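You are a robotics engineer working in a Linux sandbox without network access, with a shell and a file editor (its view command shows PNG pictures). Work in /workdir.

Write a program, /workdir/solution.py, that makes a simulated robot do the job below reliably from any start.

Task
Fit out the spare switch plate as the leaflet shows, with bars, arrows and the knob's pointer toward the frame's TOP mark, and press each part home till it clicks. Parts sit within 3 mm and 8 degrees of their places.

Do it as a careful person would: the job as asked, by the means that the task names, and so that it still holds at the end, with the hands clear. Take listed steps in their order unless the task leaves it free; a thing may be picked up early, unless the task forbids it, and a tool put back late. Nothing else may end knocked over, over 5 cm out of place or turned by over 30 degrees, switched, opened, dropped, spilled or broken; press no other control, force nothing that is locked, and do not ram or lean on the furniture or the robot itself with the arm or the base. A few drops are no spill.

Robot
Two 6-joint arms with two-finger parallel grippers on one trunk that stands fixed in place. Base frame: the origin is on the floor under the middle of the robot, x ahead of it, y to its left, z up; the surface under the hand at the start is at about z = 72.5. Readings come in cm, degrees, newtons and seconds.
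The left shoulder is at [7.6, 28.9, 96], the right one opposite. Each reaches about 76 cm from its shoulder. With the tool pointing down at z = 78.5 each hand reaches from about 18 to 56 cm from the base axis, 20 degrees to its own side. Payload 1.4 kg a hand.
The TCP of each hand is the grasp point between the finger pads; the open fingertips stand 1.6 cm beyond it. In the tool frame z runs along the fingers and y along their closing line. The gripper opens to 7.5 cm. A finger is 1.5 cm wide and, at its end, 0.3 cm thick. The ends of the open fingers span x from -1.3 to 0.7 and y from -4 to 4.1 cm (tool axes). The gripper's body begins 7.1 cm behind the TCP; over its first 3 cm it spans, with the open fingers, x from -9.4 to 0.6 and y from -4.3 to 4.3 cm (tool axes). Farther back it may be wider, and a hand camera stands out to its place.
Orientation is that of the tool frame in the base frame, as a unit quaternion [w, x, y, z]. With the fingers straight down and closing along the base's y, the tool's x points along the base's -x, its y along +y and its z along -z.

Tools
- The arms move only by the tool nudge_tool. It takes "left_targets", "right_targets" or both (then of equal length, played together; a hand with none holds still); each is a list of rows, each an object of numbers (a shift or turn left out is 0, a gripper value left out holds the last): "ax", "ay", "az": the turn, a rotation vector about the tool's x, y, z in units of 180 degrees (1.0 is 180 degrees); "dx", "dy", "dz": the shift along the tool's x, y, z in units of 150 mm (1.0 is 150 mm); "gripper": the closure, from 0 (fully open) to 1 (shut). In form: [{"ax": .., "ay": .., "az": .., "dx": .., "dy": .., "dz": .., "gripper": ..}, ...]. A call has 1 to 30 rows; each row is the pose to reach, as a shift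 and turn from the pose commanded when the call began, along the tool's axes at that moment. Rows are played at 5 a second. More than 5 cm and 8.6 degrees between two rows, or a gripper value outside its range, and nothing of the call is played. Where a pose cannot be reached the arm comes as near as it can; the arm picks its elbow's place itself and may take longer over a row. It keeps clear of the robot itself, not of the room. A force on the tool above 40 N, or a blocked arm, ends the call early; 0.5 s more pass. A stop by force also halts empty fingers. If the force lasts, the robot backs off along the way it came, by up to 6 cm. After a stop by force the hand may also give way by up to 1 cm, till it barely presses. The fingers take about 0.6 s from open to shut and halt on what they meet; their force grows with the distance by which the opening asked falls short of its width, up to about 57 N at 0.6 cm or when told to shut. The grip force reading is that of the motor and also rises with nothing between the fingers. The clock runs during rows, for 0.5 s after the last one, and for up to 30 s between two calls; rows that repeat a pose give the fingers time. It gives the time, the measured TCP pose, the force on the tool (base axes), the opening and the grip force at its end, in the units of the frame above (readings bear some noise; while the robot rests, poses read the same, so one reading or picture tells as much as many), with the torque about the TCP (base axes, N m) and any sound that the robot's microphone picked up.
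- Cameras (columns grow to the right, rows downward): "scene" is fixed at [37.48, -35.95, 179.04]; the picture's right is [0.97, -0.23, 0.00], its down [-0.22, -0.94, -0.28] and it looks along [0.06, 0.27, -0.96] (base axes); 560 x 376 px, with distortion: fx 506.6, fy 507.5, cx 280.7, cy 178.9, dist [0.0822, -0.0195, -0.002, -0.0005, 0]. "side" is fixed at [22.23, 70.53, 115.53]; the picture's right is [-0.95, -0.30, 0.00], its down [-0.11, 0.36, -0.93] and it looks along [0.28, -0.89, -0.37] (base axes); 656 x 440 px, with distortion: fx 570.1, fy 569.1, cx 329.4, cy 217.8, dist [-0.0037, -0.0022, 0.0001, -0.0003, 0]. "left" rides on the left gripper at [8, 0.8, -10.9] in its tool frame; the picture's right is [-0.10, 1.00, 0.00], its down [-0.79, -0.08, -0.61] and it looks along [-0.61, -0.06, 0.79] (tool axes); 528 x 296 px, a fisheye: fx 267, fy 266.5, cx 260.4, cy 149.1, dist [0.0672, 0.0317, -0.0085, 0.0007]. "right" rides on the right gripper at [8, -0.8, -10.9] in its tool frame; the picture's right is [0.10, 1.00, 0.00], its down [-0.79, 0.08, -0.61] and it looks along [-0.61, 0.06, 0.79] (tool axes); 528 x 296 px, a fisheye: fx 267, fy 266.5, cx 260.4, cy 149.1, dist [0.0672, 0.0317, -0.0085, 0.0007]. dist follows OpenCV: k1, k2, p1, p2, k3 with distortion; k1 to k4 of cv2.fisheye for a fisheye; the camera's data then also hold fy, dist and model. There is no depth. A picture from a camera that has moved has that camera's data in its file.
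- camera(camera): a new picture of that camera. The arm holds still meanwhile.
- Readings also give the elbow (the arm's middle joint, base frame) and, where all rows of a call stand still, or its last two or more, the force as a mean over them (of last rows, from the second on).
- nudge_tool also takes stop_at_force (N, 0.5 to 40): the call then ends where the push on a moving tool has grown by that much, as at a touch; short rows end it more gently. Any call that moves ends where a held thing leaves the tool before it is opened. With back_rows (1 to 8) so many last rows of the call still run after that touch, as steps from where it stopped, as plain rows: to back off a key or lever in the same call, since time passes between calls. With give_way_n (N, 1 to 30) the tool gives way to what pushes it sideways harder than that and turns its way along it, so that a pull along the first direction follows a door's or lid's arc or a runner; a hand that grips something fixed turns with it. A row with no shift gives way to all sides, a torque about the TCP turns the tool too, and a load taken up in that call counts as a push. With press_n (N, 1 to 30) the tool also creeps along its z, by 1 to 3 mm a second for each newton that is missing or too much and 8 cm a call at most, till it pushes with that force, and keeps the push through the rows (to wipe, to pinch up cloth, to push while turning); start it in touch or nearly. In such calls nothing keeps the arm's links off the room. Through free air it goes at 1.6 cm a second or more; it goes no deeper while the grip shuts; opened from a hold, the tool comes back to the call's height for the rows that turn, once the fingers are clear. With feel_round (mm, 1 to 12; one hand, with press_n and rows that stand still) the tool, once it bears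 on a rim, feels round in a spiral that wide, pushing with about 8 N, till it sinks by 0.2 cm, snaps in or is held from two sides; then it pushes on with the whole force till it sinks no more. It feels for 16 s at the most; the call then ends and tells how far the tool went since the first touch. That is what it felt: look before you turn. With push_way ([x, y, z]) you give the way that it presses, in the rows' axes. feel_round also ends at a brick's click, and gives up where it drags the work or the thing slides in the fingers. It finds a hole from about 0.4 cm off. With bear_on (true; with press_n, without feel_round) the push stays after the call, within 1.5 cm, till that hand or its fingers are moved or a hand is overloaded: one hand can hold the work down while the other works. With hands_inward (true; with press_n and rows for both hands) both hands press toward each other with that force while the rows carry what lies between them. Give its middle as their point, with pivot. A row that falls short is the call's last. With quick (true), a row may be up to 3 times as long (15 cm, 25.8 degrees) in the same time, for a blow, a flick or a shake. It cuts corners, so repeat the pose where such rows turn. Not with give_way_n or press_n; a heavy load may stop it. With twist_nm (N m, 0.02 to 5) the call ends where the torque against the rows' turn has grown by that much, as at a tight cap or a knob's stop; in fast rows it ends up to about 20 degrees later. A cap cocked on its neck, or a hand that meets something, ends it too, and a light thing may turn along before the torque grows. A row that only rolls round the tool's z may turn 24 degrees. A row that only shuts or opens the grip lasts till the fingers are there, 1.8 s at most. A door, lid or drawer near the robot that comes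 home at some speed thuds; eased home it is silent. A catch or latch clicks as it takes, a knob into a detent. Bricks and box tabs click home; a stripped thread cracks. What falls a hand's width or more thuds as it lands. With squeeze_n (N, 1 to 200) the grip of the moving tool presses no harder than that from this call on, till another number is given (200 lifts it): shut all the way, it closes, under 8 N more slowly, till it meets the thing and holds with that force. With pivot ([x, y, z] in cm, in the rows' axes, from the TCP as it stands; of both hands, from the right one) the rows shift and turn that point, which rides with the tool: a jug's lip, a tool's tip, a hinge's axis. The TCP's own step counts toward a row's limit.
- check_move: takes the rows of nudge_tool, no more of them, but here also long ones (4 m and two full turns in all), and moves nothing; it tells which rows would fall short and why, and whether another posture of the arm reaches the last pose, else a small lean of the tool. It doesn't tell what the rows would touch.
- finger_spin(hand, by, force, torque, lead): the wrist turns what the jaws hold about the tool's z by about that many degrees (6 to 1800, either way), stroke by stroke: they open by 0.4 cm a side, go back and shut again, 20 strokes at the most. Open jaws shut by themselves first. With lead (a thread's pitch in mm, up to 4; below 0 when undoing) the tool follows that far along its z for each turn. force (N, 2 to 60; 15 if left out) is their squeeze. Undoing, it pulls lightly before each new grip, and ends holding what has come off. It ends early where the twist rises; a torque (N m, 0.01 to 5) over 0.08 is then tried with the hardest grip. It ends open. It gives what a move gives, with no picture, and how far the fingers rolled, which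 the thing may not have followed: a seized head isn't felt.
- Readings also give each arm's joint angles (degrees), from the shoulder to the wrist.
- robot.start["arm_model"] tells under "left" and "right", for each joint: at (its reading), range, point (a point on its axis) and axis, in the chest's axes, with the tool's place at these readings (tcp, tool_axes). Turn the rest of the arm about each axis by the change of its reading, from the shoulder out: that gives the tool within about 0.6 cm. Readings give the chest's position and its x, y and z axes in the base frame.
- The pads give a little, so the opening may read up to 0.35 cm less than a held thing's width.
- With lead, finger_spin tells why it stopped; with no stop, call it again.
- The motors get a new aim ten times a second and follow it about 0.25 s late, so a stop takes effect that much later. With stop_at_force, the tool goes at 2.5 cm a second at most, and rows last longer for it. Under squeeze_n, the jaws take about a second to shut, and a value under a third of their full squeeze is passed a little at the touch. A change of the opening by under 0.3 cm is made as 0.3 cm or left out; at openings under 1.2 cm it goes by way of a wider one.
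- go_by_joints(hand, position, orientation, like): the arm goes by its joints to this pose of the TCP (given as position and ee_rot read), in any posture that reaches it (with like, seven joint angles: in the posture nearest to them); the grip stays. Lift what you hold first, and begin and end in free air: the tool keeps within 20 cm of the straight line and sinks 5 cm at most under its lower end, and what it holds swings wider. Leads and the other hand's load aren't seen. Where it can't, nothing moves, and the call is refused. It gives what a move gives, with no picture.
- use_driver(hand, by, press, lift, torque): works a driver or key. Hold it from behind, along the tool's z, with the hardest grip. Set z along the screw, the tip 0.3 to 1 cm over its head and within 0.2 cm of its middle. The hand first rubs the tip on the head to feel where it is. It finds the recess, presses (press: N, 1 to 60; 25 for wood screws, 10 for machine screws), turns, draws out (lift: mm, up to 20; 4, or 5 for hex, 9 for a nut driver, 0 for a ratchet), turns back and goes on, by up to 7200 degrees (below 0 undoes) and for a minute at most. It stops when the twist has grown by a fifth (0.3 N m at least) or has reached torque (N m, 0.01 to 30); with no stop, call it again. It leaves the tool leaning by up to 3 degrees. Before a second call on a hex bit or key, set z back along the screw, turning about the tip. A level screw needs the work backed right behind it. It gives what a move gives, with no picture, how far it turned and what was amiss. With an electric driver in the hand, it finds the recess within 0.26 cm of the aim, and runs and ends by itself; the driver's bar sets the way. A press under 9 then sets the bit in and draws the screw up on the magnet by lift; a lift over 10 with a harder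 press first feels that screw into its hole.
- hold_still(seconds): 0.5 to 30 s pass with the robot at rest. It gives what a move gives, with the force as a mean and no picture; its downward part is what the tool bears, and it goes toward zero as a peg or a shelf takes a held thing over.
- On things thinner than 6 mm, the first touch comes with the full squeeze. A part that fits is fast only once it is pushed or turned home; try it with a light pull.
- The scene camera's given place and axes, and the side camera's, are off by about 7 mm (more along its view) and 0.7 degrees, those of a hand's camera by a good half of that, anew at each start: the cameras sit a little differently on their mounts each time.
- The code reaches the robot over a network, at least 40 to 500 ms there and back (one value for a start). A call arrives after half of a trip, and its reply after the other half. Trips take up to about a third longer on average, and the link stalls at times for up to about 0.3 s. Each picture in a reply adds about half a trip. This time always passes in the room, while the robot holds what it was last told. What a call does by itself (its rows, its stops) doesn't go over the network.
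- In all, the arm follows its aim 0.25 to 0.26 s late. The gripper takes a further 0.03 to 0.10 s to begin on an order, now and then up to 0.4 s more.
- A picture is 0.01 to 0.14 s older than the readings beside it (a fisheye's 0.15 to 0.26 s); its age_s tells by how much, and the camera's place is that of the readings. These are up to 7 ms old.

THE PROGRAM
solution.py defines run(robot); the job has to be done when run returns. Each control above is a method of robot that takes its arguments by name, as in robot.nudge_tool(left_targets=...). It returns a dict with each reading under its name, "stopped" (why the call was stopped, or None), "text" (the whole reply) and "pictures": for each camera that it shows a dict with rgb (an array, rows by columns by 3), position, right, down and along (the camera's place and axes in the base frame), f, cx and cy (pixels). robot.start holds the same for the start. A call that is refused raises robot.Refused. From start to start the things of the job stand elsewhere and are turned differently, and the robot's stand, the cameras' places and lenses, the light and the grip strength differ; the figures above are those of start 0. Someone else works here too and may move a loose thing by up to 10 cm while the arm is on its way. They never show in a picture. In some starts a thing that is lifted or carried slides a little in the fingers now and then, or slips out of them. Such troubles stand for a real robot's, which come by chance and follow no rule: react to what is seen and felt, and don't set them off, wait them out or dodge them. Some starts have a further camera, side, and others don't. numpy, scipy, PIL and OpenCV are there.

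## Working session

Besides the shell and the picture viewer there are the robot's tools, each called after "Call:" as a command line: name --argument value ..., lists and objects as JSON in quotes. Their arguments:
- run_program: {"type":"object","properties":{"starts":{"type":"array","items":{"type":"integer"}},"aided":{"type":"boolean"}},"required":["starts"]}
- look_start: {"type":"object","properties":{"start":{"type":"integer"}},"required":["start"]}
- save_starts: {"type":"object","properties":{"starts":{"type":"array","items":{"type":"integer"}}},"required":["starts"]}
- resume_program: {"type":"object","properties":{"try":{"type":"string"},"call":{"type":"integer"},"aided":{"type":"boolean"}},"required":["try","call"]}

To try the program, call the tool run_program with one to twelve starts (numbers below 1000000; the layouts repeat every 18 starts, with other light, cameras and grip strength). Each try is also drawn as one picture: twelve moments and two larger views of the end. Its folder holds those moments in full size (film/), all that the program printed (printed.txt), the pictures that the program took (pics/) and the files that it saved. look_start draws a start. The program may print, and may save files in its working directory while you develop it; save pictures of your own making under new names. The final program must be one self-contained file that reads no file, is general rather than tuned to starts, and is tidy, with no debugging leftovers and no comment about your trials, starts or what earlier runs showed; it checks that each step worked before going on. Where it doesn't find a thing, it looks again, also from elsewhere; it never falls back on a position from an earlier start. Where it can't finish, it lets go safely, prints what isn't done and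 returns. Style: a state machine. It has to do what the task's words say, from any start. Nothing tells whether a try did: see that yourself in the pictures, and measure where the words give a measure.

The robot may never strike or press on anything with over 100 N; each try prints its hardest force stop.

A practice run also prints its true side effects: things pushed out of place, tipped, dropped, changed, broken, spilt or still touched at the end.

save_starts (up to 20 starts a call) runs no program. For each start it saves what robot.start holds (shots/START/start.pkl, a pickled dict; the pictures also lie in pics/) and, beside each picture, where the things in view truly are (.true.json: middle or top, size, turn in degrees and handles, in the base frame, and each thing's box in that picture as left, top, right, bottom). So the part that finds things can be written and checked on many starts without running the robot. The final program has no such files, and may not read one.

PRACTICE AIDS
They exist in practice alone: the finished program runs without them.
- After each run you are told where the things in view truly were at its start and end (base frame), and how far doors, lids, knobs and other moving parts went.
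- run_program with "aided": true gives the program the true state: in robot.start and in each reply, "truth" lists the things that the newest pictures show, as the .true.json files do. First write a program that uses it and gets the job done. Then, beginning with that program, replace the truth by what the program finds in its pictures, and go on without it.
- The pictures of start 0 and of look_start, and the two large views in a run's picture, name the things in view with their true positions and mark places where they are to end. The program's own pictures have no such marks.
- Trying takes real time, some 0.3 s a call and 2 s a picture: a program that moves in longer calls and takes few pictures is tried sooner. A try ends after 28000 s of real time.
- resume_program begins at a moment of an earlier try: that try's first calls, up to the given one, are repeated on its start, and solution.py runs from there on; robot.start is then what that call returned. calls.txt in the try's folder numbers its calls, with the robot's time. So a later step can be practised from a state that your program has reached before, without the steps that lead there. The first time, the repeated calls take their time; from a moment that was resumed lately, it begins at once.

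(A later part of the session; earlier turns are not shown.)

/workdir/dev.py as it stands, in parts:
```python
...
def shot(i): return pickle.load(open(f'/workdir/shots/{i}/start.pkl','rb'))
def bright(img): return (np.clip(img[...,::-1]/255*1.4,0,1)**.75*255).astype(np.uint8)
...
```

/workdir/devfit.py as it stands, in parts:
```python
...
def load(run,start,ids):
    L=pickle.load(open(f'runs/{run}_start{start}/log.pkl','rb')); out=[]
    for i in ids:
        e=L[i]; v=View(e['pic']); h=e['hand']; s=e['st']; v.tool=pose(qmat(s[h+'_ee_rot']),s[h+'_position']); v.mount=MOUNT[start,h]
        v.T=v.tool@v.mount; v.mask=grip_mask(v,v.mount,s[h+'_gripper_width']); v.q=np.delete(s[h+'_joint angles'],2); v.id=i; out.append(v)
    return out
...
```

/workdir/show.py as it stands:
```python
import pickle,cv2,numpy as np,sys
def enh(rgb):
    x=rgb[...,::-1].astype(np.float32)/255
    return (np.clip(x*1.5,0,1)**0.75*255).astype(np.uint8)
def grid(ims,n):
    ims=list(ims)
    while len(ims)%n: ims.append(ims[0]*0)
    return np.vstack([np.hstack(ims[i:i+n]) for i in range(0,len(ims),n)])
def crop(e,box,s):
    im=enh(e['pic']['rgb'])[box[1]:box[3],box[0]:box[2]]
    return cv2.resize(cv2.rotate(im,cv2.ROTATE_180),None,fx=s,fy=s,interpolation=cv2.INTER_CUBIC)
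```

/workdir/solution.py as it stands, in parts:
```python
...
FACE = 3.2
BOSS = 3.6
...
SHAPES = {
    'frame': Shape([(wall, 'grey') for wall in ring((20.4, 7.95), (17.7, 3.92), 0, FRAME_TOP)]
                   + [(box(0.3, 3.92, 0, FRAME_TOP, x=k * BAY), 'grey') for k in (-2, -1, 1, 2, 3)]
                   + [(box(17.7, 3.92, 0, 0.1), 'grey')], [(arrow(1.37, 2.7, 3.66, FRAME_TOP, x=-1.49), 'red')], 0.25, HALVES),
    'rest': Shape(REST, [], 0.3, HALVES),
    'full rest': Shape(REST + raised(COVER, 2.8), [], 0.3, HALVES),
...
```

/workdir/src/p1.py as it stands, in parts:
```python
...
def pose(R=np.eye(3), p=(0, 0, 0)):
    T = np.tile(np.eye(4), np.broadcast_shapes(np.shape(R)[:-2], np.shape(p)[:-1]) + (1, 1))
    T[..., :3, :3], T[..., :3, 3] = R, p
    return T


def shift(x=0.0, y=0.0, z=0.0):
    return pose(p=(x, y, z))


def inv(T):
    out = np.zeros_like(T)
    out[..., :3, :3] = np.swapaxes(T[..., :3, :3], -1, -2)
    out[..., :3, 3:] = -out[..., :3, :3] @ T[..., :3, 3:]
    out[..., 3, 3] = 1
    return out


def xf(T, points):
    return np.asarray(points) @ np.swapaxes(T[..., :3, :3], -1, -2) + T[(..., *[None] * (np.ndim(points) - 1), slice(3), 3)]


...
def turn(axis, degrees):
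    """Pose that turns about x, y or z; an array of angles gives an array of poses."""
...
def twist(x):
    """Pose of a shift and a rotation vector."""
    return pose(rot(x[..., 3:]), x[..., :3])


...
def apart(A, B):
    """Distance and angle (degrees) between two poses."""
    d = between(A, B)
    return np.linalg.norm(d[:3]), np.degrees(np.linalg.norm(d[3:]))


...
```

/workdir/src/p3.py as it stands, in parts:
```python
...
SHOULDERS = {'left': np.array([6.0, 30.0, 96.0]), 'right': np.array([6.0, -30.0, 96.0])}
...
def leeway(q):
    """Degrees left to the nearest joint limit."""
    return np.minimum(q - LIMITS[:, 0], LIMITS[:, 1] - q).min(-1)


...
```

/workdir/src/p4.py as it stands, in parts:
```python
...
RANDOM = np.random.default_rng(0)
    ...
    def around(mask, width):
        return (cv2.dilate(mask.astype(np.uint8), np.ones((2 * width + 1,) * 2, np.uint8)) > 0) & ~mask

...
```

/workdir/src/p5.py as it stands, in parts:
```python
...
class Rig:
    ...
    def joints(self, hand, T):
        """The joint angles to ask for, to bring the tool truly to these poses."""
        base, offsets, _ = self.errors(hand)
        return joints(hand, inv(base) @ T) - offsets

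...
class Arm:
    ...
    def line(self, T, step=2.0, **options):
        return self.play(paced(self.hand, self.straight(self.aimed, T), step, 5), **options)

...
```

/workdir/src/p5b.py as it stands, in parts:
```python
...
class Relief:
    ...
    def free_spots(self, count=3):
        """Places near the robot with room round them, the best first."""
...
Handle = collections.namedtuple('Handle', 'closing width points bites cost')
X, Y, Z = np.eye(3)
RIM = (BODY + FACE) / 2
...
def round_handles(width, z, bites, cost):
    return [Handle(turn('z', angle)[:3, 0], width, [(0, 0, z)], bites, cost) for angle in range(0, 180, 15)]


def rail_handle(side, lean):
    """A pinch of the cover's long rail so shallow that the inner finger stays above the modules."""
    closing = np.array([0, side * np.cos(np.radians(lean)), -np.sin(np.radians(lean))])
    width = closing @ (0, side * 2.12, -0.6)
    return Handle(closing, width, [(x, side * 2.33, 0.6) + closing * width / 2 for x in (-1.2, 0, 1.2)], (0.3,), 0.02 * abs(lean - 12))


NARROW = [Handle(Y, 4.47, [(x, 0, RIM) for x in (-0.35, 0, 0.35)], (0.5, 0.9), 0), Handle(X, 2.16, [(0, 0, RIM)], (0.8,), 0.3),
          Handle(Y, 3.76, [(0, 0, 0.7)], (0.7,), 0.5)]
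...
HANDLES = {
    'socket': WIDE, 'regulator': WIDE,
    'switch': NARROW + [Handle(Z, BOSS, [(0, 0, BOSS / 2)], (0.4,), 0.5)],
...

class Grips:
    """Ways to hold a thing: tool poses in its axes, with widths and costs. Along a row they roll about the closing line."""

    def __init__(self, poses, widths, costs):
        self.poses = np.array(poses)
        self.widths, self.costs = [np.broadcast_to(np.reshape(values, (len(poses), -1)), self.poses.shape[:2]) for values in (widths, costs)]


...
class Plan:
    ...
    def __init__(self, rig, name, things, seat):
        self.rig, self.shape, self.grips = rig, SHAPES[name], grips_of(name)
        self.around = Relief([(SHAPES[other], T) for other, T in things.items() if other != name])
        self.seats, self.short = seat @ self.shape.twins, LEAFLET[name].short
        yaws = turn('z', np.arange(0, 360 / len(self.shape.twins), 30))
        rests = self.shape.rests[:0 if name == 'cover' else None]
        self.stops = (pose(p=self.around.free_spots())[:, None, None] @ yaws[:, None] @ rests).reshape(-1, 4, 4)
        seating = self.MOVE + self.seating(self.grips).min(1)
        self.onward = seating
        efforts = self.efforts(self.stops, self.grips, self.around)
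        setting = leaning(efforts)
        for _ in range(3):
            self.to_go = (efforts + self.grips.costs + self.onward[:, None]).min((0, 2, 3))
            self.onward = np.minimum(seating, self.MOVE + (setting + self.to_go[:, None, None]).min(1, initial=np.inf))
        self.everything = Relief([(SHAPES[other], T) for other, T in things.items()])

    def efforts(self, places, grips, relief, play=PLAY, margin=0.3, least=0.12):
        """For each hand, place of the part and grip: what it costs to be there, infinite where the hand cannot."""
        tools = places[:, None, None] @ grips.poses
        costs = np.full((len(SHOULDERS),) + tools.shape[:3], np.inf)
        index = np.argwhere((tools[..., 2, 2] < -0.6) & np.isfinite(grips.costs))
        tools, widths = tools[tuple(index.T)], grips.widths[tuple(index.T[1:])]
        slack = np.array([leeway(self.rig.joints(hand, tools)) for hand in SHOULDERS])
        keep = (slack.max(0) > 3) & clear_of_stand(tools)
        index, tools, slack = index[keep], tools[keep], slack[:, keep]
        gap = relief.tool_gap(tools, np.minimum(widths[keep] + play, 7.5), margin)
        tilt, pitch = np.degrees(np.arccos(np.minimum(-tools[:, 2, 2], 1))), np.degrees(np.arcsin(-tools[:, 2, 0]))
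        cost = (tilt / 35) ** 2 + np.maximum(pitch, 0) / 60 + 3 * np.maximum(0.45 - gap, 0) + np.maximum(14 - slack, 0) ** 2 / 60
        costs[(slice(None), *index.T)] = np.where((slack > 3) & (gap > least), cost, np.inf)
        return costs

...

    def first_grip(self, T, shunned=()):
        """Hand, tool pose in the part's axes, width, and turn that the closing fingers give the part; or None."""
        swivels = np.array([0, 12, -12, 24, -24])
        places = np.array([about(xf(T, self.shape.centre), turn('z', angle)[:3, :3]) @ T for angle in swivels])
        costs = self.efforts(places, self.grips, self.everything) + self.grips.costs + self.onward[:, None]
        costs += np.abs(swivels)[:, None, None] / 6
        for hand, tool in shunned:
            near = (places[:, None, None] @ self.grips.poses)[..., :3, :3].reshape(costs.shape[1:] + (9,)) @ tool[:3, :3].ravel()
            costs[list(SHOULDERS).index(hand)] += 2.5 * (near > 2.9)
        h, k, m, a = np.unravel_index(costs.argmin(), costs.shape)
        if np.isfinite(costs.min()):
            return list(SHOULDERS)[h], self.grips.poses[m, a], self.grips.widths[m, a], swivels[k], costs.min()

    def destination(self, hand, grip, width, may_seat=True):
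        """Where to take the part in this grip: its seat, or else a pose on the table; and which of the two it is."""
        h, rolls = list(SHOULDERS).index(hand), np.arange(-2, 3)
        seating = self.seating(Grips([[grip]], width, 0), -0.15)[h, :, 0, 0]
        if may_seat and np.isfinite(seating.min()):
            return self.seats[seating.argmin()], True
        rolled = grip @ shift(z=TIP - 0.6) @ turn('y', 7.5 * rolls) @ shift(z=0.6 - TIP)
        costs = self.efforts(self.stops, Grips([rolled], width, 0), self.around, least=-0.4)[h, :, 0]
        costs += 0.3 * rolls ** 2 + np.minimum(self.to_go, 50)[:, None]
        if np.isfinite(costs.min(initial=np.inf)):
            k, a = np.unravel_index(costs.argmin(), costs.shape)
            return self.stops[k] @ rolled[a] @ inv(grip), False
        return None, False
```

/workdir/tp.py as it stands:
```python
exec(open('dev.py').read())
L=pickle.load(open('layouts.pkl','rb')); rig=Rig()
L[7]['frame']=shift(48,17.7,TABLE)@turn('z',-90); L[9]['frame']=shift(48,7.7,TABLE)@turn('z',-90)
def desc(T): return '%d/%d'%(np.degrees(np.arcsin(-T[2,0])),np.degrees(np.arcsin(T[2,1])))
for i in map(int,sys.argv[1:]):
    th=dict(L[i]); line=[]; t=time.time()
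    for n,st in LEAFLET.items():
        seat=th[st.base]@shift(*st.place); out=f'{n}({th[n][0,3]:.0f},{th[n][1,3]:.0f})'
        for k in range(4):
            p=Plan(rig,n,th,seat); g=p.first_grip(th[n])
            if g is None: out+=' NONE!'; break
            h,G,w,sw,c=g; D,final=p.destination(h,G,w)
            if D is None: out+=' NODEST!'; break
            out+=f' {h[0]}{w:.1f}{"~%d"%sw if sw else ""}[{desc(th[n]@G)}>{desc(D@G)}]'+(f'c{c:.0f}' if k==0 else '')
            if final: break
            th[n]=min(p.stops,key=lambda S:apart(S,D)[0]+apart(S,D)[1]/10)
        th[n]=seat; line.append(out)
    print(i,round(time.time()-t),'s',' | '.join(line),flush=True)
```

```bash
cd /workdir; python3 - <<'E'
s=open('src/p5b.py').read()
a=s.index("        yaws = turn('z'"); b=s.index("        seating = self.MOVE")
s=s[:a]+'''        rests = (self.shape.rests[:, None] @ self.shape.twins).reshape(-1, 4, 4)
        rests = rests[np.unique(rests[:, 2].round(2) + 0.0, axis=0, return_index=True)[1]][:0 if name == 'cover' else None]
        yaws = turn('z', np.arange(0, 360, 30))
        self.stops = (pose(p=self.around.free_spots())[:, None, None] @ yaws[:, None] @ rests).reshape(-1, 4, 4)
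'''+s[b:]
open('src/p5b.py','w').write(s)
E
(python3 tp.py 0 1 2 3 4 5 6 7 8 > o1.txt &) ; python3 tp.py 9 10 11 12 13 14 15 16 17 > o2.txt; sleep 20; cat o1.txt o2.txt | sed 's/ switch/S/g; s/ rocker/R/g; s/\/0//g; s/regulator/reg/; s/socket/soc/'
```

```text
0 17 s soc(69,-11) r4.5[45>45]c10 | reg(50,25) l4.5[0>0]c3 | blueS(31,-8) r4.5[41>-37]c10 l4.5[0>0] | yellowS(58,-17) r3.6[0/-3>0/-4]c14 l4.5[40>-37] l4.5[0>0] | redS(39,-26) r4.5[41>-37]c10 l4.5[7>7] | blank(50,-17) r4.5[41>-37]c11 r4.5[7>7] | cover(63,7) l2.2[14/16>14/16]c7 | blueR(61,-34) r4.4[-15>-7]c8 l4.4[0>0] | yellowR(59,-24) r2.1[15>15]c5 | redR(60,-29) r4.4[-7>-7]c8 l4.4[7>7] | guard(47,-36) r0.5[0>0]c6 l0.5[0>0] | knob(40,-1) l2.4[0>0]c3
1 10 s soc(40,-20) r4.5[0>0]c6 l4.5[-7>-7] | reg(44,22) l4.4[15>14]c5 | blueS(48,-11) r4.5[48>-30]c11 l4.5[-15>-14] | yellowS(50,-27) r4.5[41>-45]c11 | redS(60,-22) r4.5[26>19]c14 r4.5[47>-37] | blank(44,-43) r4.5[-3>-2]c11 r4.5[47>-37] | cover(67,-0) r2.2~-12[20/-23>20/-23]c12 | blueR(66,-41) r2.1[29>29]c9 | yellowR(64,-31) r2.1[22>22]c9 | redR(65,-36) r2.1[22>15]c12 r4.4[22>22] | guard(54,-15) r0.5[7>7]c7 l0.5[-7>-7] | knob(37,1) l2.4[-15>-14]c5
2 9 s soc(50,-19) r4.5[0>0]c6 l4.5[0>0] | reg(41,20) l4.5[0>0]c3 | blueS(43,2) l4.5[48>-37]c8 | yellowS(76,21) NONE! | redS(60,2) l4.5[25>-45]c11 l4.5[0>0] | blank(71,8) NONE! | cover(64,24) l2.2[0/-7>0/-8]c5 | blueR(70,-14) r2.1[45>37]c19 l4.4[0>0] | yellowR(66,-4) r2.1[37>30]c11 l4.4[0>0] | redR(68,-9) r2.1[37>30]c11 l4.4[0>0] | guard(46,11) l0.5[-7>-7]c4 | knob(34,21) l2.4[0>0]c3
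3 11 s soc(54,-17) r4.5[0>0]c6 l4.5[-7>-7] | reg(43,-2) l4.4[15>14]c5 | blueS(35,-20) l4.5[33>-52]c11 | yellowS(51,-29) r4.5[48>-37]c11 | redS(38,-40) r4.5[48>-37]c9 | blank(59,-25) r4.5[48>-37]c8 | cover(64,7) l2.2[14/16>14/15]c7 | blueR(65,-35) r2.1[29>29]c9 | yellowR(66,-24) r2.1[29>29]c9 | redR(65,-29) r2.1[22>15]c12 r4.4[22>22] | guard(60,-11) r0.5[22>15]c9 l0.5[-7>-7] | knob(48,27) l2.4[15>14]c5
4 11 s soc(45,-15) r4.5[0>0]c6 l4.5[0>0] | reg(50,23) l4.4[7>7]c4 | blueS(69,-14) NONE! | yellowS(46,-30) r4.5[-3>-2]c13 r4.5[-32>52] | redS(35,-13) r4.5[-18>52]c12 r4.5[7>7] | blank(37,-33) r4.5[-33>52]c10 | cover(62,7) l2.2[0/16>0/16]c5 | blueR(67,-37) r2.1[29>30]c9 | yellowR(69,-26) r2.1[29>30]c10 | redR(68,-31) r2.1[29>22]c11 r4.4[7>7] | guard(33,-41) r0.5[0>0]c6 l0.5[0>0] | knob(56,18) l2.4[7>7]c4
5 11 s soc(36,12) l4.5[0>0]c3 | reg(41,22) l4.4[0>0]c3 | blueS(58,-35) r4.5[-3>-2]c11 l4.5[47>-37] | yellowS(34,-8) r4.5[33>-37]c10 l4.5[0>0] | redS(39,-2) l4.5[33>-37]c12 l4.5[7>7] | blank(42,-14) r4.5[-33>52]c11 | cover(60,6) l2.2[0/16>0/15]c5 | blueR(56,-22) r4.4[7>0]c7 l4.4[0>0] | yellowR(61,-13) r4.4[29>30]c7 | redR(59,-18) r4.4[15>15]c5 | guard(45,-36) r0.5[0>0]c6 l0.5[0>0] | knob(34,22) l2.4[0>0]c3
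6 11 s soc(38,-22) r4.5[0>0]c6 l4.5[0>0] | reg(38,14) l4.5[0>0]c3 | blueS(62,-14) r4.5[48>-22]c11 l4.5[0>0] | yellowS(40,-35) r4.5[-18>52]c12 l4.5[7>7] | redS(50,-20) l4.5[41>-37]c11 l4.5[7>7] | blank(35,-7) r4.5[-33>52]c10 | cover(64,11) l2.2[0/16>0/16]c5 | blueR(60,-30) r2.1[15>7]c8 l4.4[0>0] | yellowR(59,-20) r2.1[15>15]c5 | redR(59,-25) r4.4~-12[22>22]c8 | guard(48,-10) r0.5[0>0]c6 l0.5[0>0] | knob(56,30) l2.4[0>0]c3
7 12 s soc(39,15) l4.5[0>0]c3 | reg(31,19) l4.5[0>0]c3 | blueS(46,-12) l4.5[48>-37]c8 | yellowS(41,-1) l4.5[41>-37]c10 l4.5[0>0] | redS(39,-13) l4.5[33>-37]c10 l4.5[0>0] | blank(63,-18) r4.5~-12[41>-37]c12 l4.5[0>0] | cover(59,20) l2.2[0/8>0/8]c5 | blueR(56,-30) r4.4[0>0]c7 l4.4[0>0] | yellowR(55,-19) r4.4[0>0]c7 l4.4[0>0] | redR(55,-24) r4.4[0>0]c7 l4.4[0>0] | guard(38,7) l0.5[0>0]c3 | knob(71,4) NONE!
8 11 s soc(32,6) l4.5[0>0]c3 | reg(46,34) l4.5[0>0]c3 | blueS(56,7) l3.6[-14/-3>-14/-4]c14 l4.5[47>-37] | yellowS(63,-24) r4.5[41>-37]c10 l4.5[0>0] | redS(49,-5) r4.5[41>-37]c10 l4.5[0>0] | blank(42,-21) r4.5[41>-37]c10 l4.5[0>0] | cover(62,27) l2.2[0/8>0/8]c5 | blueR(60,-15) r2.1[22>15]c9 l4.4[0>0] | yellowR(60,-5) r2.1[29>22]c10 l4.4[0>0] | redR(60,-10) r2.1[22>15]c9 l4.4[0>0] | guard(44,0) l0.5[0>0]c3 | knob(28,17) l2.4[0>0]c3
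9 17 s soc(38,10) l4.5[0>0]c3 | reg(55,30) l4.4[0>0]c3 | blueS(38,-5) r4.5[41>-37]c10 l4.5[0>0] | yellowS(35,-32) r4.5[-25>52]c10 l4.5[0>0] | redS(32,-16) r4.5[-33>52]c10 | blank(40,-20) r4.5[-33>52]c10 | cover(59,8) l2.2[0/16>0/16]c5 | blueR(57,-33) r4.4[0>0]c7 l4.4[0>0] | yellowR(60,-23) r2.1[15>15]c5 | redR(58,-28) r4.4[15>15]c4 | guard(55,-15) r0.5[7>7]c7 l0.5[0>0] | knob(48,26) l2.4[0>0]c3
10 11 s soc(28,-25) r4.5[-7>-7]c6 l4.5[0>0] | reg(31,16) l4.5[0>0]c3 | blueS(46,-33) r4.5[41>-37]c10 l4.5[0>0] | yellowS(64,-10) r3.6[37/3>29/4]c19 r4.5[-32>52] | redS(50,-13) r4.5[3>4]c13 r4.5[40>-44] | blank(49,-22) r4.5[25>-45]c11 r4.5[0>0] | cover(59,8) l2.2[0/8>0/8]c5 | blueR(54,-39) r4.4[22>22]c5 | yellowR(59,-30) r4.4[15>14]c4 | redR(57,-34) r4.4[7>7]c4 | guard(38,-21) r0.5[0>0]c6 l0.5[0>0] | knob(34,6) l2.4[0>0]c3
11 10 s soc(47,-18) r4.5[0>0]c6 l4.5[0>0] | reg(52,26) l4.4[0>0]c4 | blueS(69,-12) r4.5~12[41>-37]c15 l4.5[22>22] | yellowS(56,-23) r4.5[48>-22]c11 l4.5[0>0] | redS(32,-25) r4.5[-33>52]c10 | blank(43,-29) r4.5[-33>52]c10 | cover(62,7) l2.2[0/16>0/15]c5 | blueR(66,-33) r2.1[29>29]c9 | yellowR(68,-23) r2.1[29>29]c10 | redR(67,-28) r2.1[29>22]c10 l4.4[7>7] | guard(37,-4) l0.5[0>0]c3 | knob(33,19) l2.4[0>0]c3
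12 15 s soc(61,-37) r4.5[-15>-15]c7 l4.5[0>0] | reg(34,5) l4.4[0>0]c3 | blueS(31,-15) l4.5[48>-37]c8 | yellowS(71,-30) r4.5[48>-30]c10 l4.5[0>0] | redS(43,-13) r4.5[41>-37]c10 l4.5[7>7] | blank(63,-11) r3.2[29/-3>22/-4]c18 r4.5[-32>52] | cover(63,12) l2.2[0/16>0/16]c5 | blueR(52,-36) r4.4[0>0]c7 l4.4[0>0] | yellowR(51,-26) r2.1[15>15]c5 | redR(52,-31) r4.4[15>15]c4 | guard(61,-5) r0.5[29>22]c9 l0.5[0>0] | knob(46,36) l2.4[0>0]c3
13 10 s soc(32,-9) l4.5[0>0]c3 | reg(55,46) l4.4[0>0]c3 | blueS(56,10) l4.5[11>10]c12 l4.5[47>-37] | yellowS(39,20) l4.5[48>-37]c8 | redS(68,6) NONE! | blank(31,6) r4.5[41>-37]c10 l4.5[0>0] | cover(60,28) l2.2[0/-7>0/-7]c5 | blueR(68,-14) r2.1[37>30]c11 l4.4[0>0] | yellowR(65,-3) r2.1[37>30]c11 l4.4[0>0] | redR(66,-8) r2.1[37>30]c11 l4.4[0>0] | guard(44,10) l0.5[0>0]c3 | knob(30,29) l2.4[0>0]c3
14 10 s soc(52,-21) r4.5[0>0]c6 l4.5[0>0] | reg(40,21) l4.4[0>0]c3 | blueS(50,-28) r4.5[-18>52]c11 l4.5[0>0] | yellowS(61,-10) r3.6[22/-3>14/-4]c17 l4.5[40>-37] l4.5[0>0] | redS(34,-3) r4.5[-33>52]c10 | blank(33,-36) r4.5[-33>52]c10 | cover(60,10) l2.2[0/8>0/7]c5 | blueR(64,-32) r2.1[29>29]c9 | yellowR(62,-21) r2.1[22>22]c7 | redR(63,-26) r2.1[22>15]c9 l4.4[7>7] | guard(50,-8) r0.5[7>7]c7 l0.5[0>0] | knob(37,30) l2.4[0>0]c3
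15 9 s soc(33,-17) l4.5[15>15]c5 | reg(41,13) l4.5[15>15]c5 | blueS(31,-8) l4.5[-3>-2]c13 l4.5[-32>52] | yellowS(43,-22) l4.5[33>-37]c10 r4.5[0>0] | redS(46,-32) r4.5[48>-37]c8 | blank(28,-32) r4.5[-33>52]c10 | cover(62,-2) r2.2[14/-16>14/-16]c7 | blueR(58,-39) r4.4[15>14]c5 | yellowR(62,-29) r4.4[-22>-22]c5 | redR(60,-34) r4.4[-15>-14]c4 | guard(67,-21) r4.0[29>22]c12 l0.5[0>0] | knob(56,17) l2.4[-7>-7]c4
16 10 s soc(52,-34) r4.5[0>0]c6 l4.5[0>0] | reg(38,0) l4.5[0>0]c3 | blueS(38,-13) r4.5[41>-37]c10 l4.5[0>0] | yellowS(58,-20) r3.6[0/-3>0/-4]c14 l4.5[-32>52] | redS(75,-33) r4.5[48>-37]c10 | blank(44,-23) r4.5[41>-45]c9 | cover(61,5) l2.2[7/16>7/15]c6 | blueR(63,-36) r2.1[22>22]c7 | yellowR(63,-26) r2.1[22>22]c7 | redR(63,-31) r2.1[22>15]c9 r4.4[7>7] | guard(52,-16) r0.5[0>0]c6 l0.5[0>0] | knob(43,20) l2.4[0>0]c3
17 9 s soc(51,-15) r4.5[0>0]c6 l4.5[0>0] | reg(34,14) l4.4[0>0]c3 | blueS(44,-17) l4.5[33>-52]c10 | yellowS(40,1) l4.5[41>-37]c10 l4.5[0>0] | redS(60,-9) r4.5[41>-37]c10 l4.5[7>7] | blank(31,-19) r4.5[-11>-12]c14 r4.5[-32>52] | cover(61,16) l2.2[0/8>0/7]c5 | blueR(52,-37) r4.4[0>0]c7 l4.4[0>0] | yellowR(47,-28) r2.1[15>14]c5 | redR(50,-32) r4.4[0>0]c7 l4.4[7>7] | guard(27,-2) l0.5[-15>-15]c4 | knob(39,33) l2.4[0>0]c3
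```

```bash
cd /workdir; python3 - <<'E'
s=open('src/p5b.py').read()
a=s.index("NARROW = "); b=s.index("class Grips")
s=s[:a]+'''def across(z, bite, cost, offsets=(0,)):
    return Handle(Z, z, [(x, y, z / 2) for x in (-0.25, 0.25) for y in offsets], (bite,), cost)


NARROW = [Handle(Y, 4.47, [(x, 0, RIM) for x in (-0.35, 0, 0.35)], (0.5, 0.9), 0), Handle(X, 2.16, [(0, 0, RIM)], (0.8,), 0.3),
          Handle(Y, 3.76, [(0, 0, 0.7)], (0.7,), 0.5), Handle(Y, 3.76, [(x, 0, 0.4) for x in (-0.4, 0.4)], (0.3,), 2.5)]
WIDE = [Handle(Y, 4.47, [(x, 0, RIM) for x in (-1, 0, 1)], (0.8,), 0), Handle(X, 4.41, [(0, y, RIM) for y in (-1, 0, 1)], (0.8,), 0.1),
        Handle(Y, 3.76, [(0, 0, 0.7)], (0.7,), 0.5), Handle(X, 4.02, [(0, 0, 0.7)], (0.7,), 0.5)]
HANDLES = {
    'socket': WIDE, 'regulator': WIDE,
    'switch': NARROW + [across(BOSS, 0.6, 0.5), across(BOSS, 0.3, 2.5, (-1.2, 1.2))],
    'blank': NARROW + [across(FACE, 0.6, 0.5), across(FACE, 0.3, 2.5, (-1.2, 1.2))],
    'cover': [rail_handle(side, lean) for side in (1, -1) for lean in (0, 8, 16, 24, 32)],
    'rocker': [Handle(Y, 4.4, [(0, 0, 0.5)], (0.1, 0.3), 0), Handle(X, 2.1, [(0, y, 0.5) for y in (-1.3, 0, 1.3)], (0.1, 0.3), 0.2)],
    'guard': [Handle(Y, 0.52, [(0, 0, 1.55)], (0.2, 0.4), 0)] + round_handles(4.0, 0.8, (0.45,), 1.0),
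    'knob': round_handles(2.36, 0.9, (0.45,), 0) + round_handles(2.36, 1.15, (0.25,), 2) + [across(1.48, 0.7, 0.5)],
}


'''+s[b:]
a=s.index("    def first_grip"); b=s.index("    def destination")
s=s[:a]+'''    def first_grip(self, T, shunned=()):
        """The best Pick of the part where it lies, or None. It may meet the part askew, for the fingers turn it as they shut."""
        swivels = np.outer([0, 1, -1, 2, -2], [0, 0, 0, 0, 0, 0.2])
        stretches = RANDOM.normal(size=(300, 6)) * [0.15, 0.15, 0.15, 0.05, 0.05, 0.25]
        pivot = shift(*xf(T, self.shape.centre))
        for twists in (swivels, stretches):
            places = pivot @ twist(twists) @ inv(pivot) @ T
            costs = self.efforts(places, self.grips, self.everything) + self.grips.costs + self.onward[:, None]
            costs += np.linalg.norm(twists * [4, 4, 4, 20, 20, 10], axis=1)[:, None, None] * max(1, self.shape.radius / 5)
            for pick in shunned:
                alike = ((places[:, None, None] @ self.grips.poses) * pick.tool)[..., :3, :3].sum((-1, -2)) > 2.9
                costs[list(SHOULDERS).index(pick.hand)] += 2.5 * alike
            h, k, m, a = np.unravel_index(costs.argmin(), costs.shape)
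            if np.isfinite(costs.min()):
                return Pick(list(SHOULDERS)[h], places[k] @ self.grips.poses[m, a], self.grips.poses[m, a], self.grips.widths[m, a])

'''+s[b:]
s=s.replace("X, Y, Z = np.eye(3)","Pick = collections.namedtuple('Pick', 'hand tool grip width')\nX, Y, Z = np.eye(3)")
s=s.replace("(tools[..., 2, 2] < -0.6)","(tools[..., 2, 2] < -0.55)")
s=s.replace("cost = (tilt / 35) ** 2 + np.maximum(pitch, 0) / 60 +","cost = (tilt / 35) ** 2 + (np.maximum(pitch, 0) / 40) ** 2 +")
open('src/p5b.py','w').write(s)
s=open('tp.py').read()
s=s.replace("h,G,w,sw,c=g;","h,TT,G,w=g; sw=apart(TT,th[n]@G)[1]; c=leeway(rig.joints(h,TT));").replace("desc(th[n]@G)","desc(TT)").replace("if sw else","if sw>1 else")
s=s.replace("        th[n]=seat; line.append(out)","        th[n]=seat; line+=[out] if '!' in out or '~' in out or c<8 else []")
open('tp.py','w').write(s)
E
(python3 tp.py 2 4 1 3 > o1.txt &) ; python3 tp.py 7 13 16 10 > o2.txt; sleep 10; cat o1.txt o2.txt | sed 's/ switch/S/g; s/ rocker/R/g; s/\/0//g; s/regulator/reg/; s/socket/soc/'
```

```text
2 20 s yellowS(76,21) NONE! | blank(71,8) NONE!
4 20 s 
1 16 s cover(67,-0) r2.2~11[20/-23>20/-23]c9
3 15 s redR(65,-29) r4.4~22[-29>-30]c8
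7 22 s knob(71,4) NONE!
13 17 s redS(68,6) l3.8~7[48>42]c13 r4.5[40>-37] l4.5[0>0]
16 14 s 
10 15 s 
```

```bash
cd /workdir; python3 - <<'E'
exec(open('dev.py').read())
ims=[cv2.resize(bright(shot(i)['pictures']['scene']['rgb'].astype(np.float32)),None,fx=1.5,fy=1.5,interpolation=cv2.INTER_CUBIC) for i in (2,7)]
cv2.imwrite('v/a.png',grid(ims,2))
L=pickle.load(open('layouts.pkl','rb'))
for i in (2,7):
    print(i,{n:xf(T,SHAPES[n].centre).round(1).tolist() for n,T in L[i].items()})
print(L[2]['yellow switch'][:3],L[2]['blank'][:3])
print(shot(2)['left_position'],shot(2)['chest position'],shot(2)['arm_model']['left']['joints'][0] if 'joints' in shot(2)['arm_model']['left'] else list(shot(2)['arm_model']['left'])[:3])
E
```

```text
2 {'socket': [50.1, -19.2, 74.1], 'regulator': [41.4, 19.8, 74.5], 'blank': [73.0, 8.1, 73.5], 'blue switch': [43.3, 4.2, 73.5], 'blue rocker': [70.2, -13.6, 74.6], 'yellow switch': [74.5, 20.0, 73.5], 'yellow rocker': [65.9, -4.1, 74.6], 'red switch': [58.9, 3.6, 73.5], 'red rocker': [68.1, -8.9, 74.6], 'knob': [33.9, 20.8, 73.2], 'guard': [46.0, 10.9, 73.6], 'cover': [64.3, 24.4, 75.6], 'rest': [64.3, 24.4, 73.9], 'board': [68.1, -8.9, 73.6], 'frame': [53.0, 22.9, 74.5]}
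7 {'socket': [38.7, 15.4, 74.1], 'regulator': [31.1, 19.3, 74.5], 'blank': [63.2, -19.4, 73.5], 'blue switch': [44.8, -10.7, 73.5], 'blue rocker': [55.6, -29.7, 74.6], 'yellow switch': [39.0, -1.1, 73.5], 'yellow rocker': [55.3, -19.3, 74.6], 'red switch': [36.8, -12.3, 73.5], 'red rocker': [55.4, -24.5, 74.6], 'knob': [70.7, 3.7, 73.2], 'guard': [38.4, 7.0, 73.6], 'cover': [59.1, 19.5, 75.6], 'rest': [59.1, 19.5, 73.9], 'board': [55.4, -24.5, 73.5]}
[[ 0.05 -0.75 -0.65 75.67]
 [ 0.05  0.66 -0.75 21.34]
 [ 1.    0.    0.07 73.38]] [[-0.07  0.03  1.   71.42]
 [-0.   -1.    0.03  8.04]
 [ 1.    0.    0.07 73.39]]
[30.45, 13.53, 95.5] [0.0, 0.01, 95.99] ['at', 'range', 'point']
```

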